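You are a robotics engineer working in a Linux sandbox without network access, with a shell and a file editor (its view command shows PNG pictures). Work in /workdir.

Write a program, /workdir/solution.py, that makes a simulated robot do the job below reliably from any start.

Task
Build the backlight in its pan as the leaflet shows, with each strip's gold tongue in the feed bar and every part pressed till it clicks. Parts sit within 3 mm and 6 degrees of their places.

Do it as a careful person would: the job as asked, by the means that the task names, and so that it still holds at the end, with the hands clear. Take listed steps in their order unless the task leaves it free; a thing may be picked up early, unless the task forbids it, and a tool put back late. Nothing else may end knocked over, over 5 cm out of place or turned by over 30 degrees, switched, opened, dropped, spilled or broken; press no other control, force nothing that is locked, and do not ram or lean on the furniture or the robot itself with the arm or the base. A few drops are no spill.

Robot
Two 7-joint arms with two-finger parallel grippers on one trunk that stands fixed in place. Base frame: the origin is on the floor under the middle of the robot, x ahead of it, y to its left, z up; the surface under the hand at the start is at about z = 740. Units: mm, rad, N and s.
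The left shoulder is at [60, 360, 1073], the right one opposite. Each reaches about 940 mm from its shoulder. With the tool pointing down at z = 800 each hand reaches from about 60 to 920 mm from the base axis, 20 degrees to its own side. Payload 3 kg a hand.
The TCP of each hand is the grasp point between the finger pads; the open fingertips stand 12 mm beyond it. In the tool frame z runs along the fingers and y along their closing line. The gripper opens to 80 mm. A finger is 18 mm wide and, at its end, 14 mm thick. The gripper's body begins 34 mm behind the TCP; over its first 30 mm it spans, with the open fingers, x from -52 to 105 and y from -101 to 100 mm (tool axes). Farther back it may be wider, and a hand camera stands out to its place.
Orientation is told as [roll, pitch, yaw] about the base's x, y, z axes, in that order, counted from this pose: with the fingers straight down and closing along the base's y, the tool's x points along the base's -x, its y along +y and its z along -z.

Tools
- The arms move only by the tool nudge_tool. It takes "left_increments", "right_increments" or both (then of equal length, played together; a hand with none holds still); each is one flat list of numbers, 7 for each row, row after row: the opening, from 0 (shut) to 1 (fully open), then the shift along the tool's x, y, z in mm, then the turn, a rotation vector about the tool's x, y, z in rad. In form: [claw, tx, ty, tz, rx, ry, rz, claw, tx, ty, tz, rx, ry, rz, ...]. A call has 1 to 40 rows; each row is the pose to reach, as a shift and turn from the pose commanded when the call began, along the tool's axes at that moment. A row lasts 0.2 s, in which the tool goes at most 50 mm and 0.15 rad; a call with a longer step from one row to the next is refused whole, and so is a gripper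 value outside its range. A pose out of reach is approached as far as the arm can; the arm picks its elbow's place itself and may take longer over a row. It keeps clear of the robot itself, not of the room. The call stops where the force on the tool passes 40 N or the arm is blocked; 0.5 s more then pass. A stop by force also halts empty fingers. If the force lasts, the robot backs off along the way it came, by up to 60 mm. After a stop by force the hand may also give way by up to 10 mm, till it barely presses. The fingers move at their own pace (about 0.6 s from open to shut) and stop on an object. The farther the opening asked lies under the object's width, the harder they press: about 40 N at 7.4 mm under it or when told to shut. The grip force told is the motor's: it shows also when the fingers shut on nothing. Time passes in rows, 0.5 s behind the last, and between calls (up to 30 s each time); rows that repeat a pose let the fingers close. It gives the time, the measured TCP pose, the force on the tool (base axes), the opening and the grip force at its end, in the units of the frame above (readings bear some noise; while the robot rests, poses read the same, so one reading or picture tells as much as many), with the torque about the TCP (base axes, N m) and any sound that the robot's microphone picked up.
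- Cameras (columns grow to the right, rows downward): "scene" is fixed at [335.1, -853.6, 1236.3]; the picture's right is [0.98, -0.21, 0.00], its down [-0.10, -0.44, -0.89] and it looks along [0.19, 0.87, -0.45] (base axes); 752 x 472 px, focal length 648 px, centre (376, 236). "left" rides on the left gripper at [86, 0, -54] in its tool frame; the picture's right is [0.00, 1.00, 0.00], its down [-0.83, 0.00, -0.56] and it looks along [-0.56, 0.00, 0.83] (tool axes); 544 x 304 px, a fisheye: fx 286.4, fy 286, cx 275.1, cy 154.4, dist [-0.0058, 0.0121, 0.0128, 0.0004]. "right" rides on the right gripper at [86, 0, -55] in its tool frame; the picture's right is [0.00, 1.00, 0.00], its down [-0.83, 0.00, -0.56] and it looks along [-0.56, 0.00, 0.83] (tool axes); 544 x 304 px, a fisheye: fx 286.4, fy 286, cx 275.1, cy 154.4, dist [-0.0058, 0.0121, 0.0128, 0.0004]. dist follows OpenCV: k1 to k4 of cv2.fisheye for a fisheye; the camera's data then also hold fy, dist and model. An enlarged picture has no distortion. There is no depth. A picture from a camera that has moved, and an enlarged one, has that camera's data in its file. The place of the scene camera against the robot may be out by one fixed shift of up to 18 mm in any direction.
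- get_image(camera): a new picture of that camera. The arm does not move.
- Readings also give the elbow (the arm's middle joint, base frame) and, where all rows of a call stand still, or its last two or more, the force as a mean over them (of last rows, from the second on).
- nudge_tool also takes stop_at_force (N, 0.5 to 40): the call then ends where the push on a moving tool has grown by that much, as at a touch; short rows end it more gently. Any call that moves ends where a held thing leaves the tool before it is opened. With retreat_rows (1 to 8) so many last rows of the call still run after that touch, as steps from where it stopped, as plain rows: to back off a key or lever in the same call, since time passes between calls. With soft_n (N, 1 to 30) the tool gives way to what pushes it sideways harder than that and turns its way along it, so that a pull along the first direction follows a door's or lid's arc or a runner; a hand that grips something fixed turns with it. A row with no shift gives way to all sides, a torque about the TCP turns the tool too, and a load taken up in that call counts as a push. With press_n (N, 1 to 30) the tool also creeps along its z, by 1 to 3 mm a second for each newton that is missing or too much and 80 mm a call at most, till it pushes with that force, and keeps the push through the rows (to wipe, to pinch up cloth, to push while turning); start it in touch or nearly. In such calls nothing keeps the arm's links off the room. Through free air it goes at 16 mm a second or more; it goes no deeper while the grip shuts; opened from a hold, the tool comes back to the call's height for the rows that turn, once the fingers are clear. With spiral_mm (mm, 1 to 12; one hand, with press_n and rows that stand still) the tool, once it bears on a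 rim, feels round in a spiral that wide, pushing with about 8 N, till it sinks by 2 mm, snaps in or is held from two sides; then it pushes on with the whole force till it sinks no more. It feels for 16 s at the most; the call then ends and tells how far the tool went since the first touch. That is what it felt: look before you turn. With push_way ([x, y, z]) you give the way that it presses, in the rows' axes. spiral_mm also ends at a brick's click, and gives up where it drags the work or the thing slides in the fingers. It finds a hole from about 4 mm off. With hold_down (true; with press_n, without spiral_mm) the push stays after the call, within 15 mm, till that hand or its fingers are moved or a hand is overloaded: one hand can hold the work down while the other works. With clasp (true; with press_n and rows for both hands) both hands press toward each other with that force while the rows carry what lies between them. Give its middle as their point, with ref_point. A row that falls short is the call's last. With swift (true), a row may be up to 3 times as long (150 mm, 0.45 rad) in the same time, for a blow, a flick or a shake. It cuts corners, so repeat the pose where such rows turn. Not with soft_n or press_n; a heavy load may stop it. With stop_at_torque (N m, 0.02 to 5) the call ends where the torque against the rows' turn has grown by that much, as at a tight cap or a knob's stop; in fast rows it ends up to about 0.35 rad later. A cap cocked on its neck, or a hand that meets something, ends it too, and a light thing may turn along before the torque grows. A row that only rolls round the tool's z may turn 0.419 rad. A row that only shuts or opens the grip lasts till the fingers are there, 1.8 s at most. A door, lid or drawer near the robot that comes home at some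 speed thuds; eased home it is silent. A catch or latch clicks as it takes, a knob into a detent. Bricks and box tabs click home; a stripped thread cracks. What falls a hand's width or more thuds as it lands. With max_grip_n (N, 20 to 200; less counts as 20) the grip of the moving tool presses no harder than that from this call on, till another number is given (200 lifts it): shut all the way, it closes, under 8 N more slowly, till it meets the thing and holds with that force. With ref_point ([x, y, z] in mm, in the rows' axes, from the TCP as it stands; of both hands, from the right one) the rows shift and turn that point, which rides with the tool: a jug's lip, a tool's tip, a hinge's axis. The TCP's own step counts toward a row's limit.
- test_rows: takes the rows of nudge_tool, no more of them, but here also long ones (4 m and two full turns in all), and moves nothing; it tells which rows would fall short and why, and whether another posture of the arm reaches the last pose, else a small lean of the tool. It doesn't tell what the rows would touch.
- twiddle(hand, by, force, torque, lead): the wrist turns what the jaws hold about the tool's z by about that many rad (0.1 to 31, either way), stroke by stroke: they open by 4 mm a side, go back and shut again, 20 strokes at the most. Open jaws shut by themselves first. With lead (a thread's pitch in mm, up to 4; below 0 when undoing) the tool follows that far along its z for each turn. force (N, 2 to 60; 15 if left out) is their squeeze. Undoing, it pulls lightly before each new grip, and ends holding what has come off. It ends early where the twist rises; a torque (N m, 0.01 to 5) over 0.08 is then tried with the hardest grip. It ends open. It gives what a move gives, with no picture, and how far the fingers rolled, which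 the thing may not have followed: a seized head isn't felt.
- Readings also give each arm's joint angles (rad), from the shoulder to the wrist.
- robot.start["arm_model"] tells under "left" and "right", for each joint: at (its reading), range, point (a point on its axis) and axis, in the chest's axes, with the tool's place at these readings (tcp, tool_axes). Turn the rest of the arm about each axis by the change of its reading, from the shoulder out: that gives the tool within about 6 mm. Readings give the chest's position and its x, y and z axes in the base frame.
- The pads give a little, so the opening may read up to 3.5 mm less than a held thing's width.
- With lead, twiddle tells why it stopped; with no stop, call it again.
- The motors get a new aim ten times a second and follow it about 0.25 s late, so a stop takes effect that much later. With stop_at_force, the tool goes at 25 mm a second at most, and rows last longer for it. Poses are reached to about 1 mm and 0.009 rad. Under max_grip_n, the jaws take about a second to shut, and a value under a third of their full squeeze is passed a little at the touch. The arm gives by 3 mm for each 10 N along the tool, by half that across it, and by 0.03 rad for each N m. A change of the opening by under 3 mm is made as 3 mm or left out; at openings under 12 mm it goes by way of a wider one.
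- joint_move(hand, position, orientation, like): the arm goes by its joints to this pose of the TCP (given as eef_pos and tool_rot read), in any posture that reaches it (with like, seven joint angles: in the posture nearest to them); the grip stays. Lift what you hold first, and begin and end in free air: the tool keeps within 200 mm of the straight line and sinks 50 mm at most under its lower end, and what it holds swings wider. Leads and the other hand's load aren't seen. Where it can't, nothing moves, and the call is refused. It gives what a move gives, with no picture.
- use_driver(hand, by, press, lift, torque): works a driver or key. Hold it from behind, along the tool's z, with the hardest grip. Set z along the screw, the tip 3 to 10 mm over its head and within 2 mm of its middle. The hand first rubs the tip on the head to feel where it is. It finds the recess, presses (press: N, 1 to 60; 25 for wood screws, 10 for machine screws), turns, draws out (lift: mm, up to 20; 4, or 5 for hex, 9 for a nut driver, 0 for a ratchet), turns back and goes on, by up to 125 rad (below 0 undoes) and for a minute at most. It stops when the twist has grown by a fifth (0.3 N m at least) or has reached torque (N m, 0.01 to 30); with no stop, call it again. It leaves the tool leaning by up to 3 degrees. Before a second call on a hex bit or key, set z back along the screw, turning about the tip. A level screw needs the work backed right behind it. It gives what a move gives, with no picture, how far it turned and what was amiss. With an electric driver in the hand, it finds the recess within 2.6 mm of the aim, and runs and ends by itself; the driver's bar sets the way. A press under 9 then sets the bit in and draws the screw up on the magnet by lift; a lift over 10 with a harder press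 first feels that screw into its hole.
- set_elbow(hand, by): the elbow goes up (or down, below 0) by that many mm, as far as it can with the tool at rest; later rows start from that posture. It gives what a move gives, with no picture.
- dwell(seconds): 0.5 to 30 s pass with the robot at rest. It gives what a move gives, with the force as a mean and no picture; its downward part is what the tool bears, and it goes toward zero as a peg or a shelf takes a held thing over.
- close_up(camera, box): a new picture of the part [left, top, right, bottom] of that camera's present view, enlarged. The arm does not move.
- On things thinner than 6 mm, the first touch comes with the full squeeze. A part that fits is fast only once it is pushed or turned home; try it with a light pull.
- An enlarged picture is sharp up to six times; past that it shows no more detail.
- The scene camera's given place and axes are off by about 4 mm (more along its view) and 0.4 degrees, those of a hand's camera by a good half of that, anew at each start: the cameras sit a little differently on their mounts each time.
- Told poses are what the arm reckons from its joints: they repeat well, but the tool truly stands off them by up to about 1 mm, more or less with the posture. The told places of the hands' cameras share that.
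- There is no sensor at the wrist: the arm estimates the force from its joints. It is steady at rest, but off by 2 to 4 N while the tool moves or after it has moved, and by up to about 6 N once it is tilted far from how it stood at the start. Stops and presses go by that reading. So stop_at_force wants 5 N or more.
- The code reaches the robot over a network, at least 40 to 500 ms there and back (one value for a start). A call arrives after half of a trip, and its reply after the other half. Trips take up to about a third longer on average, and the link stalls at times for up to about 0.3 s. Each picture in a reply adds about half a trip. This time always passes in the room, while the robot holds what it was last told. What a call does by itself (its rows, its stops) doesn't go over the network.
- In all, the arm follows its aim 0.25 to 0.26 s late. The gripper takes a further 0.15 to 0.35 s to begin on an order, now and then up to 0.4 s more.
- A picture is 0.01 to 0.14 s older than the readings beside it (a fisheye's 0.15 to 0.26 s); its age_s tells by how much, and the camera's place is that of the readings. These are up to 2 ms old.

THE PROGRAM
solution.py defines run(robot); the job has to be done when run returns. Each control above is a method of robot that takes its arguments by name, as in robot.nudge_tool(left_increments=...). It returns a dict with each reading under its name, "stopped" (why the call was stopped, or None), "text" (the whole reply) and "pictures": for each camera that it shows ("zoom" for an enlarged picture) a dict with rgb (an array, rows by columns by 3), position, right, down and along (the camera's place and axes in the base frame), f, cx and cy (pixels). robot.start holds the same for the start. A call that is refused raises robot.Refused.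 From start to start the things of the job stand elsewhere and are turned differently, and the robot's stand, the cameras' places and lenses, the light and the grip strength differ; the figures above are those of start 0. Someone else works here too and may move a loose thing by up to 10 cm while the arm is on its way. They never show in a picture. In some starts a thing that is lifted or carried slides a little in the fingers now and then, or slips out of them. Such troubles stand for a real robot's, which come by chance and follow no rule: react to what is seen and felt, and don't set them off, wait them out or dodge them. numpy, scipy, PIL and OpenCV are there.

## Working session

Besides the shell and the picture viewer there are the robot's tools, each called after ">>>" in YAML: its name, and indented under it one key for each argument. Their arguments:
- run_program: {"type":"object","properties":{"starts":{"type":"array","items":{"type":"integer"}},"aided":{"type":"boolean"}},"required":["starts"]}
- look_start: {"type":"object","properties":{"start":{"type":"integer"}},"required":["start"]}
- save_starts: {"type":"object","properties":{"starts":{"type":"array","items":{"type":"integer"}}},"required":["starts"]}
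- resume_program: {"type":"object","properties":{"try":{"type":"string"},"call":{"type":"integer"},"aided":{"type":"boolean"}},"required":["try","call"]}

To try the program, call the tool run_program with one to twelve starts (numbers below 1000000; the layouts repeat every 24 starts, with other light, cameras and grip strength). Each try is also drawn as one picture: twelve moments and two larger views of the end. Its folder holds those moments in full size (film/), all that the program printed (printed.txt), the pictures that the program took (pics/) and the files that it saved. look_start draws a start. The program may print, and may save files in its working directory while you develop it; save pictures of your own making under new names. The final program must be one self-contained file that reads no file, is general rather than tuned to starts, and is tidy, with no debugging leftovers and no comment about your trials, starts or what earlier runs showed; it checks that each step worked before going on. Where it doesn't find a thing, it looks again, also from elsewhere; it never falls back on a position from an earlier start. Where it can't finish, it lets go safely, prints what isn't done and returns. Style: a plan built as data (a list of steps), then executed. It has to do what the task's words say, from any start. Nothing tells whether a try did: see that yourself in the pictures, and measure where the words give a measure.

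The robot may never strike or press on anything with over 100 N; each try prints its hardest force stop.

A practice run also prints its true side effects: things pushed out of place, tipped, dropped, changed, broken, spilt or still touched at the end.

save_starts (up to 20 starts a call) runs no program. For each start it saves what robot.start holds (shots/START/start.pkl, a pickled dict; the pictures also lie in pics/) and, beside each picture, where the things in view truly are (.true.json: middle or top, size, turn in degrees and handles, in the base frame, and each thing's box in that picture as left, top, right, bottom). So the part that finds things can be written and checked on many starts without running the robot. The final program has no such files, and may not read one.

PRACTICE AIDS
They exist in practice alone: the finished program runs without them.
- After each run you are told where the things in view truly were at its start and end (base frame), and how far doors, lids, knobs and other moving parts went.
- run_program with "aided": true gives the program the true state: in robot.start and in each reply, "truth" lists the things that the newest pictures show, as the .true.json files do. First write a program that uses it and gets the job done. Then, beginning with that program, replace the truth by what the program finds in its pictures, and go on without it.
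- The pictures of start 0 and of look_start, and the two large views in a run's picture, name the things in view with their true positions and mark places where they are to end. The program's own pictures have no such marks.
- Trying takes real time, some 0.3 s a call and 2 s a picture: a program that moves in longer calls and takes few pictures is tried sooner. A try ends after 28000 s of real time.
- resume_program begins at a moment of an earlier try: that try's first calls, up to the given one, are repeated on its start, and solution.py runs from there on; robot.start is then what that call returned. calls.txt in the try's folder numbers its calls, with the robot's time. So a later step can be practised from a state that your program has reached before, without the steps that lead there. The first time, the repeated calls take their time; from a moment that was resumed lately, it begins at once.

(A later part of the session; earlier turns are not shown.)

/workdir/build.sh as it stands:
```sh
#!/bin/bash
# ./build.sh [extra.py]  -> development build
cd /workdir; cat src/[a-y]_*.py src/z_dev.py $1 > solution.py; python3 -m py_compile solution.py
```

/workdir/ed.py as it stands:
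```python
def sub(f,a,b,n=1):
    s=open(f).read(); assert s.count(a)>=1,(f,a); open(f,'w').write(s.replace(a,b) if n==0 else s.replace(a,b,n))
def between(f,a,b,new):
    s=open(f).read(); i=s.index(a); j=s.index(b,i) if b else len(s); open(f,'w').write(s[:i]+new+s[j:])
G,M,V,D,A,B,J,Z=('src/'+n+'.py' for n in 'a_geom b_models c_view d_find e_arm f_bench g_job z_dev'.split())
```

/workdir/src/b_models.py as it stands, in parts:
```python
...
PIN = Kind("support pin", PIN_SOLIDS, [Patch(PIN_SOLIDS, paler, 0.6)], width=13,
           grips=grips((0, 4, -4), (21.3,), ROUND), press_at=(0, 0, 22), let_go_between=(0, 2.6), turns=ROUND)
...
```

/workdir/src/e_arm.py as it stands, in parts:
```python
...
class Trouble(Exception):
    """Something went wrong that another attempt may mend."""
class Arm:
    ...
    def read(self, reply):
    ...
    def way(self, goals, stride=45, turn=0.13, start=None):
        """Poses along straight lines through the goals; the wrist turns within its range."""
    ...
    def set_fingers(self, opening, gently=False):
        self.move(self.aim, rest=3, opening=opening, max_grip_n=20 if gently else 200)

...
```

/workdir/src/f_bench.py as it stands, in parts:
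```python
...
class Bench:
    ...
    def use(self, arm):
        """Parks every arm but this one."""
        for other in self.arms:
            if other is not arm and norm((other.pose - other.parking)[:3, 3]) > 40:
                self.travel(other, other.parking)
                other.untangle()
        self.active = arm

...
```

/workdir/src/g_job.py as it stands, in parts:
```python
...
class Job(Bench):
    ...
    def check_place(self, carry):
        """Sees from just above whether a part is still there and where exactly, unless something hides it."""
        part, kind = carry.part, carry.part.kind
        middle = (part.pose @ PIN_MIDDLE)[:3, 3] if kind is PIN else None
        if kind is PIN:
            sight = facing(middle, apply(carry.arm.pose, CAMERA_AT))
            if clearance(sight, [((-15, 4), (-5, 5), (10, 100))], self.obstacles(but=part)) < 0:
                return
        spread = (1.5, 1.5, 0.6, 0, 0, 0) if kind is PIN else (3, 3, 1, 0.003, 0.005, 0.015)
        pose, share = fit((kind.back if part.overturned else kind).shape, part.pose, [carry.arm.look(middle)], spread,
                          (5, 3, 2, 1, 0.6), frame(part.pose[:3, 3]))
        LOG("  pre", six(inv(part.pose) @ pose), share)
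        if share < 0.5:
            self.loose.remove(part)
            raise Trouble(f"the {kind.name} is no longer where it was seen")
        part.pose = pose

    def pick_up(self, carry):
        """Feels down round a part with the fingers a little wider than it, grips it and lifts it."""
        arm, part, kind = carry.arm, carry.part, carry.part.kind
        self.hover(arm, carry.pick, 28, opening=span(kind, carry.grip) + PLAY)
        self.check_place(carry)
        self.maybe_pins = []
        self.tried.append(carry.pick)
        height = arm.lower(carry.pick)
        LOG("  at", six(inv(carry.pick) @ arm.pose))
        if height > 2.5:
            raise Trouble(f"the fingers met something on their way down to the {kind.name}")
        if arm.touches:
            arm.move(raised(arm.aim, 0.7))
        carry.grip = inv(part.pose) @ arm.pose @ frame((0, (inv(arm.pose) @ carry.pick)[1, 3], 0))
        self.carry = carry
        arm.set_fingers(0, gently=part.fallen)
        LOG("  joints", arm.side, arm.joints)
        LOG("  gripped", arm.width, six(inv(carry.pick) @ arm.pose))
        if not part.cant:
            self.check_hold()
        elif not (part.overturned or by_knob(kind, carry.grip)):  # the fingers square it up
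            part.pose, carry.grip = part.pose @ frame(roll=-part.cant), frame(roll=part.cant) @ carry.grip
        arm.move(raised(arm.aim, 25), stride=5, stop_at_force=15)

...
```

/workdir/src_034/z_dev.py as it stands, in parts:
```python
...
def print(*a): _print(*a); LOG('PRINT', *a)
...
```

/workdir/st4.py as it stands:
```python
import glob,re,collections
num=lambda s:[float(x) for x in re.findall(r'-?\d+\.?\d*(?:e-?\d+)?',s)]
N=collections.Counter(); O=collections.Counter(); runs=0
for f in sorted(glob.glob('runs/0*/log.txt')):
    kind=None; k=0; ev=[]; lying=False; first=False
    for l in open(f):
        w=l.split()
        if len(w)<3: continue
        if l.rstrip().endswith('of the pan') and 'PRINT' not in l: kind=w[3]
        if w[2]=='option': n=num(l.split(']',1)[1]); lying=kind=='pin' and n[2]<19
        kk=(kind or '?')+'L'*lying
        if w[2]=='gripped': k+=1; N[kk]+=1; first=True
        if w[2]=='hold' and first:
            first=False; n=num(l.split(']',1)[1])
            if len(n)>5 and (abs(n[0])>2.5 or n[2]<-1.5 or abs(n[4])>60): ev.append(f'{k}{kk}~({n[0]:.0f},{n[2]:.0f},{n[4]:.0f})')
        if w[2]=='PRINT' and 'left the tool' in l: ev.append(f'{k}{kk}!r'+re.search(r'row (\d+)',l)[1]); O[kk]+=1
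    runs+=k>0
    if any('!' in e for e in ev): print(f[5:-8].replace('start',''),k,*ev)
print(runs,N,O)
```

View /workdir/pics/a.png

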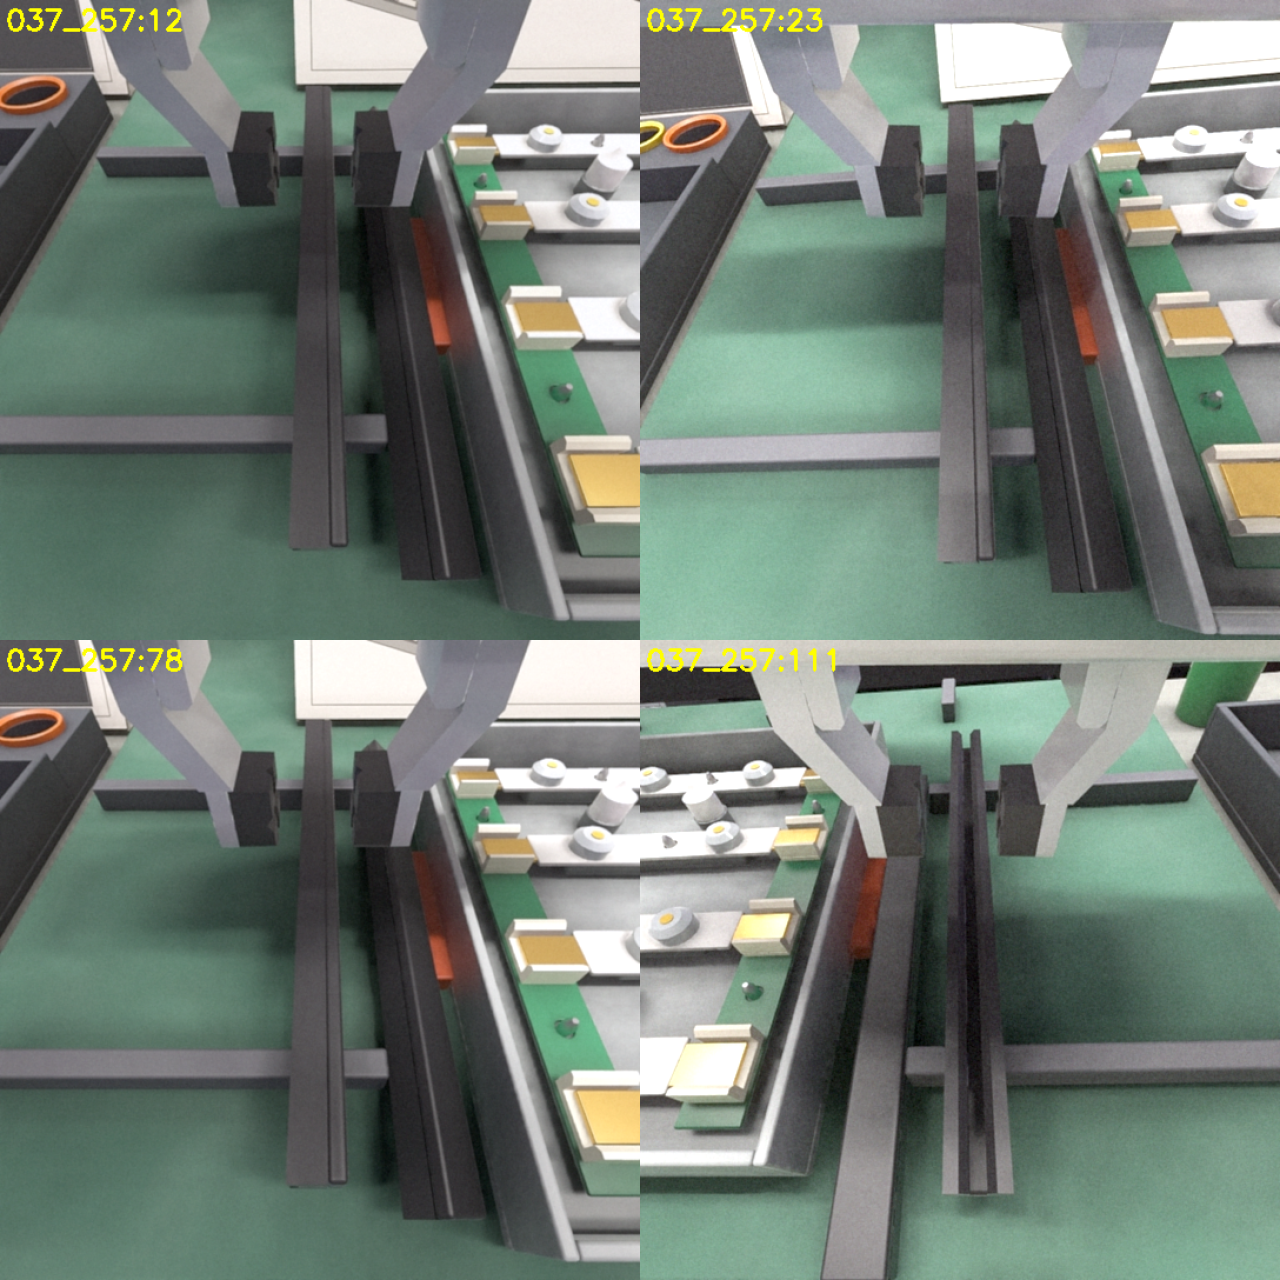

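```bash
cd /workdir && python - <<'P'
import glob,re,numpy as np,collections
w=collections.defaultdict(list)
for f in sorted(glob.glob('/workdir/runs/0[23]*/log.txt')):
    if '037' in f: continue
    kind=None
    for l in open(f):
        m=re.search(r'\] (\w+ \w+) at \(',l)
        if m and 'PRINT' not in l: kind=m[1]
        m=re.search(r' pre \[.*\] ([\d.]+)',l)
        if m: w[kind].append((float(m[1]),f.split('/')[3].replace('start',''),l.split()[0][1:]))
for k,v in w.items():
    v.sort(); print(k,len(v),[x for x in v if x[0]<0.62][-14:])
P
```

```text
feed bar 73 []
light strip 292 [(0.25, '020_135', 'v92'), (0.3, '020_135', 'v48'), (0.34, '020_135', 'v59'), (0.37, '020_135', 'v70'), (0.38, '020_135', 'v35'), (0.42, '020_135', 'v81')]
support pin 519 [(0.0, '020_137', 'v59'), (0.1, '031_242', 'v53'), (0.13, '028_146', 'v113'), (0.31, '034_252', 'v45'), (0.53, '028_144', 'v82'), (0.61, '028_154', 'v80')]
end rail 119 [(0.0, '031_250', 'v58'), (0.09, '020_141', 'v61'), (0.12, '028_153', 'v123'), (0.12, '028_153', 'v134'), (0.2, '028_145', 'v101'), (0.29, '028_145', 'v134'), (0.29, '028_145', 'v90'), (0.3, '028_153', 'v90'), (0.31, '028_153', 'v101'), (0.33, '028_145', 'v123'), (0.34, '028_145', 'v112'), (0.36, '028_153', 'v112')]
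None 47 [(0.21, '022_8', 'v31'), (0.28, '032_201', 'v31')]
```

```bash
cd /workdir && cat x_flip.py; diff <(sed -n '/def hand_over/,/def lay_flat/p' src_034/g_job.py) /dev/null | head -30
```

```text
def flip(job, part, back):
    origin = part.pose.copy()
    part.pose = part.pose @ OVERTURN
    cp, ld = job.check_place, job.lay_down
    job.check_place = lambda c: None
    def lay():
        if back:
            c = job.carry
            c.goal = min((origin @ frame((0, 0, 8), t) for t in (0, PI)), key=lambda g: c.arm.strain(g @ c.grip))
        else: job.carry.goal = raised(job.carry.goal, 7 * (part.kind is BAR))
        ld()
    job.lay_down = lay
    try: job.turn_over(part)
    except job.mishaps as e: print('x', e); job.put_back()
    job.check_place, job.lay_down = cp, ld
    part.pose = origin; job.tried = []
def _run(robot):
    job = Job(robot, PLAN); job.get_bearings(); job.survey()
    odd = job.pan[1, 3] > -60
    flip(job, job.parts(BAR)[0], odd)
    flip(job, job.parts(STRIP)[0], False) if odd else None
    job.survey(); job.retire()
1,20d0
<     def hand_over(self):
<         """Holds an overturned part out on edge, so that the other hand can take it from its top."""
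<         given, kind = self.carry, self.carry.part.kind
<         giver, taker = sorted(self.arms, key=lambda arm: arm is not given.arm)
<         heading = frame(yaw=PI * (given.grip[0, 0] < 0))
<         on_edge = MEETING @ frame(roll=giver.sign * PI / 2) @ heading
<         grip = next(grip for grip in kind.grips if (heading @ grip)[0, 0] > 0 and abs((grip - given.grip)[0, 3]) > 40)
<         self.travel(giver, on_edge @ given.grip, load=[given.load])
<         taker.move(on_edge @ raised(grip, 50), rest=2, opening=kind.width + 20)
<         taker.move(giver.pose @ inv(given.grip) @ grip, stride=5, rest=2, stop_at_force=15)
<         taker.set_fingers(0)
<         LOG("  taken", taker.width, giver.width, six(inv(giver.pose @ inv(given.grip) @ grip) @ taker.pose), giver.joints, taker.joints, _last[0]['left_ft_force'])
<         if not kind.width - 4 < taker.width < kind.width + 2:
<             taker.set_fingers(kind.width + 20)
<             raise Trouble(f"the {kind.name} was not handed over")
<         self.carry = replace(given, arm=taker, grip=grip)
<         giver.set_fingers(kind.width + 20)
<         giver.move(giver.aim @ frame((0, 0, 50)))
< 
<     def lay_flat(self, parts):
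```

```bash
cd /workdir && python - <<'P'
from ed import *
sub(J,"""        if share < 0.5:
            self.loose.remove(part)""","""        if share < (0.5 if len(self.tried) < 3 or kind is PIN else 0.3):  # less will do if each survey finds it again
            self.loose.remove(part)""")
sub(J,"""        self.check_place(carry)
        self.maybe_pins = []
        self.tried.append(carry.pick)
""","""        self.tried.append(carry.pick)
        self.check_place(carry)
        self.maybe_pins = []
""")
P
cat > x_drop3.py <<'E'

_bring = Job.bring; _drops = []
def bring(self, *a):
    if not _drops:
        rng = np.random.default_rng(int(abs(self.arms[0].mount[0, 3] * 1000))); _drops.extend([rng, [rng.integers(0, 5), 10, 11]])
    if len(self.done) not in _drops[1]: return _bring(self, *a)
    _drops[1].remove(len(self.done))
    arm = self.carry.arm
    self.use(arm)
    def move(*goals, **kw):
        del arm.move
        poses = arm.way(goals); r = max(int(_drops[0].uniform(.2, 1) * len(poses)), 1); poses = (poses + poses[-1:] * 3)[:r + 3]
        rows = arm.rows(poses); v = rows[arm.side + '_increments']
        for i in range(r, len(poses)): v[7 * i] = .5
        arm.read(arm.robot.nudge_tool(**rows)); arm.aim = poses[-1]; arm.set_fingers(0)
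        raise Trouble('TEST DROP at %s' % (inv(self.pan) @ poses[r])[:3, 3].round())
    arm.move = move
    _bring(self, *a)
Job.bring = bring
E
./build.sh x_drop3.py; python st4.py | tail -30
```

```text
014_9 4 2strip!r7 4strip!r8
018_99 8 3strip!r7 4strip~(4,-1,-3) 6strip~(4,-1,2)
019_9 2 1?!r22
022_2 15 15pinL!r22
022_8 18 9pinL!r11
028_146 22 1bar!r16
028_150 22 11pin!r9
028_157 13 1bar~(1,2,-81) 12pin!r3
028_158 11 11pin!r3
028_165 5 4strip!r9
031_242 22 1bar!r6 14pinL!r13 17pinL!r8
032_203 17 11pinL!r6
034_252 15 12pin!r3
034_257 11 11rail!r16
137 Counter({'pin': 498, 'strip': 419, 'pinL': 297, 'rail': 148, '?': 119, 'bar': 107}) Counter({'pinL': 5, 'strip': 4, 'pin': 4, 'bar': 2, '?': 1, 'rail': 1})
```

>>> run_program:
  starts: [264,266,268,270,272,274,276,278,280,282,284,286]

```text
start 264: the program ran to its end; ended at 526 s after 272 calls; force stops 0; side effects: none; picture: runs/038_start264/film.png
truly, at the start (base frame, mm): green feed bar middle [469.0, 40.0, 769.0], turned 0.0 degrees; short light strip middle [639.0, 104.0, 768.0], turned 0.0 degrees; short light strip middle [639.0, 150.0, 768.0], turned -180.0 degrees; short light strip middle [639.0, 196.0, 768.0], turned 0.0 degrees; short light strip middle [639.0, -284.0, 768.0], turned -180.0 degrees; white support pin middle [450.0, -289.0, 760.0], turned -145.0 degrees; white support pin middle [503.0, 43.0, 763.0], turned 81.0 degrees; white support pin middle [443.0, -80.0, 763.0], turned 1.0 degrees; white support pin middle [512.0, -132.0, 763.0], turned 133.0 degrees; white support pin middle [472.0, -364.0, 763.0], turned -75.0 degrees; black end rail middle [637.0, -332.0, 758.0], turned -90.0 degrees; black end rail middle [637.0, -378.0, 758.0], turned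 -90.0 degrees; green polish jar middle [472.0, 262.0, 769.0], turned -90.0 degrees; red screen brush middle [468.0, 322.0, 785.0], turned -90.0 degrees; screen care caddy middle [652.0, 335.0, 755.0], turned -90.0 degrees; blue screen spray middle [472.0, -440.0, 795.0], turned -90.0 degrees
truly, at the end (base frame, mm): green feed bar middle [635.0, 36.0, 766.0], turned -90.0 degrees; short light strip middle [639.0, 104.0, 768.0], turned 0.0 degrees; short light strip middle [639.0, 150.0, 768.0], turned -180.0 degrees; short light strip middle [639.0, 196.0, 768.0], turned 0.0 degrees; short light strip middle [639.0, -284.0, 768.0], turned -180.0 degrees; white support pin middle [450.0, -289.0, 760.0], turned -145.0 degrees; white support pin middle [503.0, 43.0, 763.0], turned 81.0 degrees; white support pin middle [443.0, -80.0, 763.0], turned 1.0 degrees; white support pin middle [512.0, -132.0, 763.0], turned 133.0 degrees; white support pin middle [472.0, -364.0, 763.0], turned -75.0 degrees; black end rail middle [637.0, -332.0, 758.0], turned -90.0 degrees; black end rail middle [637.0, -378.0, 758.0], turned -90.0 degrees; blue screen spray middle [472.0, -440.0, 795.0], turned -90.0 degrees; yellow swab tube middle [468.0, -498.0, 780.0], turned -90.0 degrees; red screen brush middle [468.0, 322.0, 785.0], turned -90.0 degrees; grey replacement remote middle [537.0, 555.0, 749.0], turned 2.0 degrees
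feed bar at (0, 126) of the pan: TEST DROP at [-24. 126.  44.]
feed bar at (0, 126) of the pan: the fingers met something on their way down to the feed bar
feed bar at (0, 126) of the pan: the fingers met something on their way down to the feed bar
feed bar at (0, 126) of the pan: the fingers met something on their way down to the feed bar
feed bar at (0, 126) of the pan: the fingers met something on their way down to the feed bar
feed bar at (0, 126) of the pan: the fingers met something on their way down to the feed bar
feed bar at (0, 126) of the pan: the fingers met something on their way down to the feed bar
feed bar at (0, 126) of the pan: the fingers met something on their way down to the feed bar
Not done: feed bar at (0, 126) of the pan; light strip at (72, -2) of the pan; light strip at (24, -2) of the pan; light strip at (-24, -2) of the pan; light strip at (-72, -2) of the pan; support pin at (48, 75) of the pan; support pin at (48, -85) of the pan; support pin at (0, -5) of the pan; support pin at (-48, 75) of the pan; support pin at (-48, -85) of the pan; end rail at (0, 152) of the pan; end rail at (0, -152) of the pan
seated 0 real 812 cpu 72

start 266: the program ran to its end; ended at 1169 s after 598 calls; force stops 1, the hardest at 42 N; side effects: none; picture: runs/038_start266/film.png
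truly, at the start (base frame, mm): green feed bar middle [319.0, 40.0, 769.0], turned 0.0 degrees; short light strip middle [489.0, 104.0, 768.0], turned 0.0 degrees; short light strip middle [489.0, 150.0, 768.0], turned 180.0 degrees; short light strip middle [489.0, 196.0, 768.0], turned 0.0 degrees; short light strip middle [489.0, -284.0, 768.0], turned 180.0 degrees; white support pin middle [288.0, -9.0, 763.0], turned -94.0 degrees; white support pin middle [359.0, -244.0, 763.0], turned -108.0 degrees; white support pin middle [375.0, -360.0, 763.0], turned 87.0 degrees; white support pin middle [350.0, -144.0, 763.0], turned 156.0 degrees; white support pin middle [266.0, -224.0, 746.0], turned 88.0 degrees; black end rail middle [487.0, -332.0, 758.0], turned -90.0 degrees; black end rail middle [565.0, -369.0, 758.0], turned 94.0 degrees; screen care caddy middle [502.0, 335.0, 755.0], turned -90.0 degrees; blue screen spray middle [322.0, -440.0, 795.0], turned -90.0 degrees; purple screen cloth middle [463.0, -500.0, 759.0], its own corners [[395.0, -409.0, 759.0], [468.0, -492.0, 741.0], [516.0, -546.0, 741.0], [491.0, -397.0, 740.0]], 24% lying open; orange dust blower middle [632.0, -455.0, 792.0], turned -90.0 degrees
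truly, at the end (base frame, mm): green feed bar middle [481.0, 37.0, 769.0], turned -90.0 degrees; short light strip middle [408.0, -91.0, 769.0], turned -90.0 degrees; short light strip middle [504.0, -91.0, 773.0], turned -90.0 degrees; short light strip middle [552.0, -91.0, 775.0], turned -90.0 degrees; short light strip middle [456.0, -91.0, 771.0], turned -90.0 degrees; white support pin middle [480.0, -94.0, 772.0], turned -79.0 degrees; white support pin middle [528.0, -174.0, 774.0], turned -108.0 degrees; white support pin middle [432.0, -14.0, 770.0], turned 72.0 degrees; white support pin middle [528.0, -14.0, 774.0], turned 155.0 degrees; white support pin middle [432.0, -174.0, 770.0], turned -98.0 degrees; black end rail middle [477.0, 83.0, 759.0], turned -92.0 degrees; black end rail middle [552.0, -368.0, 758.0], turned 94.0 degrees; blue screen spray middle [322.0, -440.0, 795.0], turned -90.0 degrees; yellow swab tube middle [318.0, -498.0, 780.0], turned -90.0 degrees; red screen brush middle [318.0, 322.0, 785.0], turned -90.0 degrees; grey replacement remote middle [387.0, 555.0, 749.0], turned 2.0 degrees
light strip at (-72, -2) of the pan: TEST DROP at [-23. 124.  55.]
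end rail at (0, 152) of the pan: TEST DROP at [-12. 172.  63.]
end rail at (0, 152) of the pan: the end rail is not rightly in the fingers
end rail at (0, 152) of the pan: the end rail is not rightly in the fingers
end rail at (0, 152) of the pan: the fingers met something on their way down to the end rail
end rail at (0, 152) of the pan: the end rail is not rightly in the fingers
end rail at (0, 152) of the pan: the left arm was stopped in row 2 (left hand): the force on the tool passed its limit at 42 N (the readings are from after the stop); the commanded pose is now the measured one
end rail at (0, 152) of the pan: the pan is no longer where it was seen
end rail at (0, 152) of the pan: the pan is no longer where it was seen
Not done: end rail at (0, 152) of the pan; end rail at (0, -152) of the pan
seated 10 real 1514 cpu 145

start 268: the program ran to its end; ended at 1192 s after 650 calls; force stops 0; side effects: none; picture: runs/038_start268/film.png
truly, at the start (base frame, mm): green feed bar middle [469.0, 140.0, 769.0], turned 0.0 degrees; short light strip middle [639.0, 204.0, 768.0], turned 0.0 degrees; short light strip middle [639.0, 250.0, 768.0], turned -180.0 degrees; short light strip middle [639.0, 296.0, 768.0], turned 0.0 degrees; short light strip middle [639.0, -184.0, 768.0], turned -180.0 degrees; white support pin middle [512.0, 163.0, 763.0], turned 22.0 degrees; white support pin middle [511.0, -58.0, 763.0], turned 63.0 degrees; white support pin middle [519.0, -258.0, 763.0], turned -65.0 degrees; white support pin middle [515.0, -96.0, 763.0], turned 37.0 degrees; white support pin middle [472.0, -133.0, 763.0], turned 84.0 degrees; black end rail middle [637.0, -232.0, 758.0], turned -90.0 degrees; black end rail middle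 [637.0, -278.0, 758.0], turned -90.0 degrees; green polish jar middle [472.0, 362.0, 769.0], turned -90.0 degrees; red screen brush middle [468.0, 422.0, 785.0], turned -90.0 degrees; backlight pan middle [635.0, 10.0, 765.0], turned -90.0 degrees; blue screen spray middle [472.0, -340.0, 795.0], turned -90.0 degrees
truly, at the end (base frame, mm): green feed bar middle [635.0, 137.0, 765.0], turned 90.0 degrees; short light strip middle [611.0, 9.0, 768.0], turned -90.0 degrees; short light strip middle [659.0, 9.0, 768.0], turned -90.0 degrees; short light strip middle [707.0, 9.0, 768.0], turned -90.0 degrees; short light strip middle [563.0, 9.0, 768.0], turned -90.0 degrees; white support pin middle [683.0, 86.0, 768.0], turned 23.0 degrees; white support pin middle [635.0, 6.0, 768.0], turned 63.0 degrees; white support pin middle [587.0, 86.0, 768.0], turned -81.0 degrees; white support pin middle [683.0, -74.0, 768.0], turned 38.0 degrees; white support pin middle [587.0, -74.0, 768.0], turned -21.0 degrees; black end rail middle [635.0, 162.0, 776.0], turned -90.0 degrees; black end rail middle [635.0, -141.0, 776.0], turned -90.0 degrees; red screen brush middle [468.0, 422.0, 785.0], turned -90.0 degrees; yellow swab tube middle [468.0, -398.0, 780.0], turned -90.0 degrees; blue screen spray middle [472.0, -340.0, 795.0], turned -90.0 degrees; green polish jar middle [472.0, 362.0, 769.0], turned -90.0 degrees
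light strip at (72, -2) of the pan: TEST DROP at [ 24. 204.  55.]
end rail at (0, 152) of the pan: TEST DROP at [-11. 172.  63.]
end rail at (0, 152) of the pan: the end rail lay too close to the pan
end rail at (0, 152) of the pan: the end rail lay on its side
end rail at (0, 152) of the pan: the end rail does not lie in its seat
end rail at (0, -152) of the pan: TEST DROP at [ -39. -211.   55.]
Every part has clicked home.
seated 12 real 1495 cpu 112

start 270: the program ran to its end; ended at 1161 s after 562 calls; force stops 0; side effects: none; picture: runs/038_start270/film.png
truly, at the start (base frame, mm): green feed bar middle [419.0, 90.0, 769.0], turned 0.0 degrees; short light strip middle [589.0, 154.0, 768.0], turned 0.0 degrees; short light strip middle [589.0, 200.0, 768.0], turned 180.0 degrees; short light strip middle [589.0, 246.0, 768.0], turned 0.0 degrees; short light strip middle [589.0, -234.0, 768.0], turned 180.0 degrees; white support pin middle [466.0, -97.0, 763.0], turned 85.0 degrees; white support pin middle [387.0, 132.0, 763.0], turned -124.0 degrees; white support pin middle [386.0, -286.0, 763.0], turned 124.0 degrees; white support pin middle [406.0, -243.0, 763.0], turned 156.0 degrees; white support pin middle [391.0, 2.0, 763.0], turned -180.0 degrees; black end rail middle [587.0, -282.0, 758.0], turned -90.0 degrees; black end rail middle [500.0, -323.0, 758.0], turned -89.0 degrees; red screen brush middle [418.0, 372.0, 785.0], turned -90.0 degrees; green polish jar middle [422.0, 312.0, 769.0], turned -90.0 degrees; backlight leaflet middle [832.0, -40.0, 885.0], turned -90.0 degrees; backlight pan middle [585.0, -40.0, 765.0], turned -90.0 degrees
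truly, at the end (base frame, mm): green feed bar middle [576.0, 89.0, 765.0], turned -91.0 degrees; short light strip middle [502.0, -37.0, 768.0], turned -91.0 degrees; short light strip middle [550.0, -38.0, 768.0], turned -91.0 degrees; short light strip middle [646.0, -40.0, 768.0], turned -91.0 degrees; short light strip middle [598.0, -39.0, 768.0], turned -91.0 degrees; white support pin middle [527.0, 39.0, 768.0], turned 84.0 degrees; white support pin middle [574.0, -42.0, 768.0], turned -124.0 degrees; white support pin middle [620.0, -123.0, 768.0], turned 138.0 degrees; white support pin middle [524.0, -121.0, 768.0], turned -145.0 degrees; white support pin middle [623.0, 37.0, 768.0], turned 178.0 degrees; black end rail middle [576.0, 133.0, 759.0], turned -91.0 degrees; black end rail middle [485.0, -319.0, 758.0], turned -89.0 degrees; yellow swab tube middle [418.0, -448.0, 780.0], turned -90.0 degrees; blue screen spray middle [422.0, -390.0, 795.0], turned -90.0 degrees; red screen brush middle [418.0, 372.0, 785.0], turned -90.0 degrees; green polish jar middle [422.0, 312.0, 769.0], turned -90.0 degrees
feed bar at (0, 126) of the pan: TEST DROP at [-47. 127.  55.]
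end rail at (0, 152) of the pan: TEST DROP at [-11.  96.  63.]
end rail at (0, 152) of the pan: the end rail is not rightly in the fingers
end rail at (0, 152) of the pan: the fingers met something on their way down to the end rail
end rail at (0, 152) of the pan: the end rail is not rightly in the fingers
end rail at (0, 152) of the pan: the right arm does not get to its goal
end rail at (0, 152) of the pan: the pan is no longer where it was seen
end rail at (0, 152) of the pan: the end rail is no longer where it was seen
end rail at (0, 152) of the pan: the end rail is not rightly in the fingers
Not done: end rail at (0, 152) of the pan; end rail at (0, -152) of the pan
seated 10 real 1519 cpu 157

start 272: the program ran to its end; ended at 1292 s after 657 calls; force stops 0; side effects: none; picture: runs/038_start272/film.png
truly, at the start (base frame, mm): green feed bar middle [319.0, 90.0, 769.0], turned 0.0 degrees; short light strip middle [489.0, 154.0, 768.0], turned 0.0 degrees; short light strip middle [489.0, 200.0, 768.0], turned -180.0 degrees; short light strip middle [489.0, 246.0, 768.0], turned 0.0 degrees; short light strip middle [489.0, -234.0, 768.0], turned -180.0 degrees; white support pin middle [341.0, -54.0, 763.0], turned -9.0 degrees; white support pin middle [326.0, -196.0, 763.0], turned 31.0 degrees; white support pin middle [363.0, -129.0, 763.0], turned -18.0 degrees; white support pin middle [285.0, -178.0, 763.0], turned 58.0 degrees; white support pin middle [362.0, -158.0, 763.0], turned -87.0 degrees; black end rail middle [487.0, -282.0, 758.0], turned -90.0 degrees; black end rail middle [487.0, -328.0, 758.0], turned -90.0 degrees; orange dust blower middle [632.0, -405.0, 792.0], turned -90.0 degrees; caddy leaflet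 middle [747.0, 490.0, 873.0], turned -90.0 degrees; screen care caddy middle [502.0, 385.0, 755.0], turned -90.0 degrees; backlight leaflet middle [732.0, -40.0, 885.0], turned -90.0 degrees
truly, at the end (base frame, mm): green feed bar middle [485.0, 86.0, 765.0], turned -90.0 degrees; short light strip middle [413.0, -41.0, 768.0], turned -90.0 degrees; short light strip middle [461.0, -42.0, 768.0], turned -90.0 degrees; short light strip middle [557.0, -42.0, 768.0], turned -90.0 degrees; short light strip middle [509.0, -42.0, 768.0], turned -90.0 degrees; white support pin middle [533.0, 35.0, 768.0], turned -9.0 degrees; white support pin middle [437.0, 36.0, 768.0], turned -29.0 degrees; white support pin middle [485.0, -45.0, 768.0], turned -28.0 degrees; white support pin middle [436.0, -124.0, 768.0], turned 57.0 degrees; white support pin middle [532.0, -125.0, 768.0], turned -133.0 degrees; black end rail middle [486.0, 103.0, 763.0], turned 77.0 degrees; black end rail middle [487.0, -328.0, 758.0], turned -90.0 degrees; yellow swab tube middle [318.0, -448.0, 780.0], turned -90.0 degrees; blue screen spray middle [322.0, -390.0, 795.0], turned -90.0 degrees; red screen brush middle [318.0, 372.0, 785.0], turned -90.0 degrees; purple screen cloth middle [463.0, -450.0, 759.0], its own corners [[395.0, -359.0, 759.0], [468.0, -441.0, 741.0], [516.0, -495.0, 741.0], [492.0, -347.0, 740.0]], 24% lying open
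light strip at (-72, -2) of the pan: TEST DROP at [-72.  -2.  55.]
end rail at (0, 152) of the pan: TEST DROP at [-12. 134.  63.]
end rail at (0, 152) of the pan: the fingers met something on their way down to the end rail
end rail at (0, 152) of the pan: the end rail is no longer where it was seen
end rail at (0, 152) of the pan: the fingers met something on their way down to the end rail
end rail at (0, 152) of the pan: the fingers met something on their way down to the end rail
end rail at (0, 152) of the pan: the end rail is not rightly in the fingers
end rail at (0, 152) of the pan: the end rail is no longer where it was seen
end rail at (0, 152) of the pan: the fingers met something on their way down to the end rail
Not done: end rail at (0, 152) of the pan; end rail at (0, -152) of the pan
seated 10 real 1693 cpu 198

start 274: the program ran to its end; ended at 1312 s after 702 calls; force stops 0; side effects: none; picture: runs/038_start274/film.png
truly, at the start (base frame, mm): green feed bar middle [369.0, 40.0, 769.0], turned 0.0 degrees; short light strip middle [539.0, 104.0, 768.0], turned 0.0 degrees; short light strip middle [539.0, 150.0, 768.0], turned -180.0 degrees; short light strip middle [539.0, 196.0, 768.0], turned 0.0 degrees; short light strip middle [539.0, -284.0, 768.0], turned -180.0 degrees; white support pin middle [404.0, -93.0, 763.0], turned -139.0 degrees; white support pin middle [397.0, -192.0, 763.0], turned -164.0 degrees; white support pin middle [343.0, -230.0, 763.0], turned 123.0 degrees; white support pin middle [340.0, -94.0, 763.0], turned 116.0 degrees; white support pin middle [390.0, -118.0, 758.0], turned 113.0 degrees; black end rail middle [537.0, -332.0, 758.0], turned -90.0 degrees; black end rail middle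 [537.0, -378.0, 758.0], turned -90.0 degrees; green polish jar middle [372.0, 262.0, 769.0], turned -90.0 degrees; red screen brush middle [368.0, 322.0, 785.0], turned -90.0 degrees; screen care caddy middle [552.0, 335.0, 755.0], turned -90.0 degrees; orange dust blower middle [682.0, -455.0, 792.0], turned -90.0 degrees
truly, at the end (base frame, mm): green feed bar middle [536.0, 37.0, 765.0], turned 90.0 degrees; short light strip middle [511.0, -91.0, 768.0], turned -90.0 degrees; short light strip middle [559.0, -91.0, 768.0], turned -90.0 degrees; short light strip middle [607.0, -92.0, 768.0], turned -90.0 degrees; short light strip middle [463.0, -91.0, 768.0], turned -90.0 degrees; white support pin middle [535.0, -94.0, 768.0], turned -168.0 degrees; white support pin middle [583.0, -175.0, 768.0], turned -167.0 degrees; white support pin middle [488.0, -14.0, 768.0], turned 120.0 degrees; white support pin middle [584.0, -15.0, 768.0], turned 117.0 degrees; white support pin middle [487.0, -174.0, 768.0], turned -8.0 degrees; black end rail middle [536.0, 81.0, 758.0], turned 90.0 degrees; black end rail middle [536.0, 62.0, 776.0], turned -90.0 degrees; blue screen spray middle [372.0, -440.0, 795.0], turned -90.0 degrees; yellow swab tube middle [368.0, -498.0, 780.0], turned -90.0 degrees; red screen brush middle [368.0, 322.0, 785.0], turned -90.0 degrees; grey replacement remote middle [437.0, 555.0, 749.0], turned 2.0 degrees
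feed bar at (0, 126) of the pan: TEST DROP at [-118.  129.   55.]
end rail at (0, 152) of the pan: TEST DROP at [-12. 172.  63.]
end rail at (0, 152) of the pan: the end rail does not lie in its seat
end rail at (0, -152) of the pan: the left arm was stopped in row 4 (left hand): the force on the tool changed by as much as was asked; the commanded pose now lies on the row's line, as far along as the tool got
end rail at (0, -152) of the pan: the right arm was stopped in row 4 (right hand): the force on the tool changed by as much as was asked; the commanded pose now lies on the row's line, as far along as the tool got
end rail at (0, -152) of the pan: the left arm was stopped in row 3 (left hand): the force on the tool changed by as much as was asked; the commanded pose now lies on the row's line, as far along as the tool got
end rail at (0, -152) of the pan: the right arm was stopped in row 4 (right hand): the force on the tool changed by as much as was asked; the commanded pose now lies on the row's line, as far along as the tool got
end rail at (0, -152) of the pan: the left arm was stopped in row 4 (left hand): the force on the tool changed by as much as was asked; the commanded pose now lies on the row's line, as far along as the tool got
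end rail at (0, -152) of the pan: the right arm was stopped in row 4 (right hand): the force on the tool changed by as much as was asked; the commanded pose now lies on the row's line, as far along as the tool got
end rail at (0, -152) of the pan: the left arm was stopped in row 4 (left hand): the force on the tool changed by as much as was asked; the commanded pose now lies on the row's line, as far along as the tool got
end rail at (0, -152) of the pan: the right arm was stopped in row 4 (right hand): the force on the tool changed by as much as was asked; the commanded pose now lies on the row's line, as far along as the tool got
Not done: end rail at (0, -152) of the pan
seated 11 real 1573 cpu 100

start 276: the program ran to its end; ended at 1378 s after 730 calls; force stops 0; side effects: none; picture: runs/038_start276/film.png
truly, at the start (base frame, mm): green feed bar middle [369.0, 140.0, 769.0], turned 0.0 degrees; short light strip middle [539.0, 204.0, 768.0], turned 0.0 degrees; short light strip middle [539.0, 250.0, 768.0], turned 180.0 degrees; short light strip middle [539.0, 296.0, 768.0], turned 0.0 degrees; short light strip middle [539.0, -184.0, 768.0], turned 180.0 degrees; white support pin middle [406.0, -104.0, 763.0], turned 84.0 degrees; white support pin middle [382.0, -168.0, 763.0], turned -114.0 degrees; white support pin middle [342.0, -10.0, 763.0], turned 113.0 degrees; white support pin middle [406.0, 30.0, 763.0], turned 9.0 degrees; white support pin middle [377.0, 2.0, 763.0], turned 17.0 degrees; black end rail middle [537.0, -232.0, 758.0], turned -90.0 degrees; black end rail middle [537.0, -278.0, 758.0], turned -90.0 degrees; backlight leaflet middle [782.0, 10.0, 885.0], turned -90.0 degrees; screen care caddy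 middle [552.0, 435.0, 755.0], turned -90.0 degrees; caddy leaflet middle [797.0, 540.0, 873.0], turned -90.0 degrees; red screen brush middle [368.0, 422.0, 785.0], turned -90.0 degrees
truly, at the end (base frame, mm): green feed bar middle [535.0, 136.0, 765.0], turned 90.0 degrees; short light strip middle [511.0, 8.0, 768.0], turned -90.0 degrees; short light strip middle [559.0, 8.0, 768.0], turned -90.0 degrees; short light strip middle [607.0, 8.0, 768.0], turned -90.0 degrees; short light strip middle [463.0, 8.0, 768.0], turned -90.0 degrees; white support pin middle [583.0, -75.0, 768.0], turned 85.0 degrees; white support pin middle [487.0, 85.0, 768.0], turned -100.0 degrees; white support pin middle [583.0, 85.0, 768.0], turned 114.0 degrees; white support pin middle [487.0, -75.0, 768.0], turned 170.0 degrees; white support pin middle [535.0, 5.0, 768.0], turned -11.0 degrees; black end rail middle [535.0, 162.0, 776.0], turned 90.0 degrees; black end rail middle [564.0, -161.0, 758.0], turned -90.0 degrees; red screen brush middle [368.0, 422.0, 785.0], turned -90.0 degrees; yellow swab tube middle [368.0, -398.0, 780.0], turned -90.0 degrees; blue screen spray middle [372.0, -340.0, 795.0], turned -90.0 degrees; green polish jar middle [372.0, 362.0, 769.0], turned -90.0 degrees
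light strip at (-72, -2) of the pan: TEST DROP at [-72.  -2.  55.]
support pin at (-48, -85) of the pan: no support pin is to be seen
end rail at (0, 152) of the pan: TEST DROP at [ -9. -92.  63.]
end rail at (0, -152) of the pan: TEST DROP at [ -40. -171.   55.]
end rail at (0, -152) of the pan: the end rail lay too close to the pan
end rail at (0, -152) of the pan: the fingers met something on their way down to the end rail
end rail at (0, -152) of the pan: the fingers met something on their way down to the end rail
end rail at (0, -152) of the pan: the fingers met something on their way down to the end rail
end rail at (0, -152) of the pan: the fingers met something on their way down to the end rail
end rail at (0, -152) of the pan: the fingers met something on their way down to the end rail
end rail at (0, -152) of the pan: the fingers met something on their way down to the end rail
Not done: end rail at (0, -152) of the pan
seated 11 real 1692 cpu 131

start 278: the program ran to its end; ended at 1201 s after 670 calls; force stops 0; side effects: none; picture: runs/038_start278/film.png
truly, at the start (base frame, mm): green feed bar middle [469.0, 140.0, 769.0], turned 0.0 degrees; short light strip middle [639.0, 204.0, 768.0], turned 0.0 degrees; short light strip middle [639.0, 250.0, 768.0], turned -180.0 degrees; short light strip middle [639.0, 296.0, 768.0], turned 0.0 degrees; short light strip middle [639.0, -184.0, 768.0], turned -180.0 degrees; white support pin middle [500.0, 74.0, 763.0], turned 43.0 degrees; white support pin middle [452.0, -111.0, 763.0], turned 104.0 degrees; white support pin middle [468.0, -283.0, 763.0], turned 53.0 degrees; white support pin middle [439.0, -23.0, 763.0], turned -43.0 degrees; white support pin middle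 [452.0, -82.0, 763.0], turned 60.0 degrees; black end rail middle [716.0, -240.0, 758.0], turned -88.0 degrees; black end rail middle [622.0, -280.0, 758.0], turned 93.0 degrees; blue screen spray middle [472.0, -340.0, 795.0], turned -90.0 degrees; backlight pan middle [635.0, 10.0, 765.0], turned -90.0 degrees; green polish jar middle [472.0, 362.0, 769.0], turned -90.0 degrees; red screen brush middle [468.0, 422.0, 785.0], turned -90.0 degrees
truly, at the end (base frame, mm): green feed bar middle [635.0, 137.0, 765.0], turned 90.0 degrees; short light strip middle [563.0, 9.0, 768.0], turned -90.0 degrees; short light strip middle [659.0, 9.0, 768.0], turned -90.0 degrees; short light strip middle [707.0, 9.0, 768.0], turned -90.0 degrees; short light strip middle [611.0, 9.0, 768.0], turned -90.0 degrees; white support pin middle [683.0, 86.0, 768.0], turned 60.0 degrees; white support pin middle [587.0, 86.0, 768.0], turned 118.0 degrees; white support pin middle [587.0, -74.0, 768.0], turned 129.0 degrees; white support pin middle [683.0, -74.0, 768.0], turned -45.0 degrees; white support pin middle [635.0, 6.0, 768.0], turned 14.0 degrees; black end rail middle [635.0, 162.0, 776.0], turned -90.0 degrees; black end rail middle [631.0, -160.0, 758.0], turned 90.0 degrees; red screen brush middle [468.0, 422.0, 785.0], turned -90.0 degrees; yellow swab tube middle [468.0, -398.0, 780.0], turned -90.0 degrees; blue screen spray middle [472.0, -340.0, 795.0], turned -90.0 degrees; green polish jar middle [472.0, 362.0, 769.0], turned -90.0 degrees
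feed bar at (0, 126) of the pan: TEST DROP at [-11. 126.  55.]
end rail at (0, 152) of the pan: TEST DROP at [-33. 133.  71.]
end rail at (0, -152) of the pan: TEST DROP at [ -12. -172.   55.]
end rail at (0, -152) of the pan: the fingers met something on their way down to the end rail
end rail at (0, -152) of the pan: the fingers met something on their way down to the end rail
end rail at (0, -152) of the pan: the fingers met something on their way down to the end rail
end rail at (0, -152) of the pan: the fingers met something on their way down to the end rail
end rail at (0, -152) of the pan: the fingers met something on their way down to the end rail
end rail at (0, -152) of the pan: the fingers met something on their way down to the end rail
end rail at (0, -152) of the pan: the fingers met something on their way down to the end rail
Not done: end rail at (0, -152) of the pan
seated 11 real 1465 cpu 99

start 280: the program ran to its end; ended at 1268 s after 647 calls; force stops 0; side effects: none; picture: runs/038_start280/film.png
truly, at the start (base frame, mm): green feed bar middle [419.0, 90.0, 769.0], turned 0.0 degrees; short light strip middle [589.0, 154.0, 768.0], turned 0.0 degrees; short light strip middle [589.0, 200.0, 768.0], turned -180.0 degrees; short light strip middle [589.0, 246.0, 768.0], turned 0.0 degrees; short light strip middle [589.0, -234.0, 768.0], turned -180.0 degrees; white support pin middle [387.0, -314.0, 763.0], turned -148.0 degrees; white support pin middle [462.0, -292.0, 763.0], turned 171.0 degrees; white support pin middle [453.0, -336.0, 763.0], turned 168.0 degrees; white support pin middle [442.0, -49.0, 763.0], turned 7.0 degrees; white support pin middle [412.0, -33.0, 763.0], turned 161.0 degrees; black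 end rail middle [587.0, -282.0, 758.0], turned -90.0 degrees; black end rail middle [587.0, -328.0, 758.0], turned -90.0 degrees; blue screen spray middle [422.0, -390.0, 795.0], turned -90.0 degrees; green polish jar middle [422.0, 312.0, 769.0], turned -90.0 degrees; purple screen cloth middle [563.0, -450.0, 759.0], its own corners [[495.0, -359.0, 759.0], [568.0, -441.0, 741.0], [616.0, -495.0, 741.0], [592.0, -347.0, 740.0]], 24% lying open; yellow swab tube middle [418.0, -448.0, 780.0], turned -90.0 degrees
truly, at the end (base frame, mm): green feed bar middle [586.0, 87.0, 765.0], turned -90.0 degrees; short light strip middle [513.0, -41.0, 768.0], turned -90.0 degrees; short light strip middle [609.0, -41.0, 768.0], turned -90.0 degrees; short light strip middle [657.0, -41.0, 768.0], turned -90.0 degrees; short light strip middle [561.0, -41.0, 768.0], turned -90.0 degrees; white support pin middle [538.0, 36.0, 768.0], turned -87.0 degrees; white support pin middle [585.0, -44.0, 768.0], turned 156.0 degrees; white support pin middle [537.0, -124.0, 768.0], turned 81.0 degrees; white support pin middle [634.0, 36.0, 768.0], turned 10.0 degrees; white support pin middle [633.0, -124.0, 768.0], turned 160.0 degrees; black end rail middle [586.0, 129.0, 759.0], turned -92.0 degrees; black end rail middle [586.0, 112.0, 776.0], turned -90.0 degrees; yellow swab tube middle [418.0, -448.0, 780.0], turned -90.0 degrees; blue screen spray middle [422.0, -390.0, 795.0], turned -90.0 degrees; red screen brush middle [418.0, 372.0, 785.0], turned -90.0 degrees; green polish jar middle [422.0, 312.0, 769.0], turned -90.0 degrees
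light strip at (-72, -2) of the pan: TEST DROP at [-35.  96.  55.]
end rail at (0, 152) of the pan: TEST DROP at [-12. 171.  47.]
end rail at (0, -152) of the pan: the right arm was stopped in row 4 (right hand): the force on the tool changed by as much as was asked; the commanded pose now lies on the row's line, as far along as the tool got
end rail at (0, -152) of the pan: the left arm was stopped in row 4 (left hand): the force on the tool changed by as much as was asked; the commanded pose now lies on the row's line, as far along as the tool got
end rail at (0, -152) of the pan: the right arm was stopped in row 4 (right hand): the force on the tool changed by as much as was asked; the commanded pose now lies on the row's line, as far along as the tool got
end rail at (0, -152) of the pan: the left arm was stopped in row 4 (left hand): the force on the tool changed by as much as was asked; the commanded pose now lies on the row's line, as far along as the tool got
end rail at (0, -152) of the pan: the right arm was stopped in row 4 (right hand): the force on the tool changed by as much as was asked; the commanded pose now lies on the row's line, as far along as the tool got
end rail at (0, -152) of the pan: the left arm was stopped in row 4 (left hand): the force on the tool changed by as much as was asked; the commanded pose now lies on the row's line, as far along as the tool got
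end rail at (0, -152) of the pan: the right arm was stopped in row 4 (right hand): the force on the tool changed by as much as was asked; the commanded pose now lies on the row's line, as far along as the tool got
end rail at (0, -152) of the pan: the left arm was stopped in row 4 (left hand): the force on the tool changed by as much as was asked; the commanded pose now lies on the row's line, as far along as the tool got
Not done: end rail at (0, -152) of the pan
seated 11 real 1626 cpu 185

start 282: the program ran to its end; ended at 1571 s after 807 calls; force stops 0; side effects: none; picture: runs/038_start282/film.png
truly, at the start (base frame, mm): green feed bar middle [319.0, 140.0, 769.0], turned 0.0 degrees; short light strip middle [489.0, 204.0, 768.0], turned 0.0 degrees; short light strip middle [489.0, 250.0, 768.0], turned -180.0 degrees; short light strip middle [489.0, 296.0, 768.0], turned 0.0 degrees; short light strip middle [489.0, -184.0, 768.0], turned -180.0 degrees; white support pin middle [319.0, 7.0, 763.0], turned -4.0 degrees; white support pin middle [342.0, -103.0, 763.0], turned -137.0 degrees; white support pin middle [319.0, -249.0, 763.0], turned 68.0 degrees; white support pin middle [371.0, -253.0, 763.0], turned -162.0 degrees; white support pin middle [304.0, -75.0, 763.0], turned 130.0 degrees; black end rail middle [487.0, -232.0, 758.0], turned -90.0 degrees; black end rail middle [487.0, -278.0, 758.0], turned -90.0 degrees; screen care caddy middle [502.0, 435.0, 755.0], turned -90.0 degrees; orange dust blower middle [632.0, -355.0, 792.0], turned -90.0 degrees; backlight leaflet middle [732.0, 10.0, 885.0], turned -90.0 degrees; backlight pan middle [485.0, 10.0, 765.0], turned -90.0 degrees
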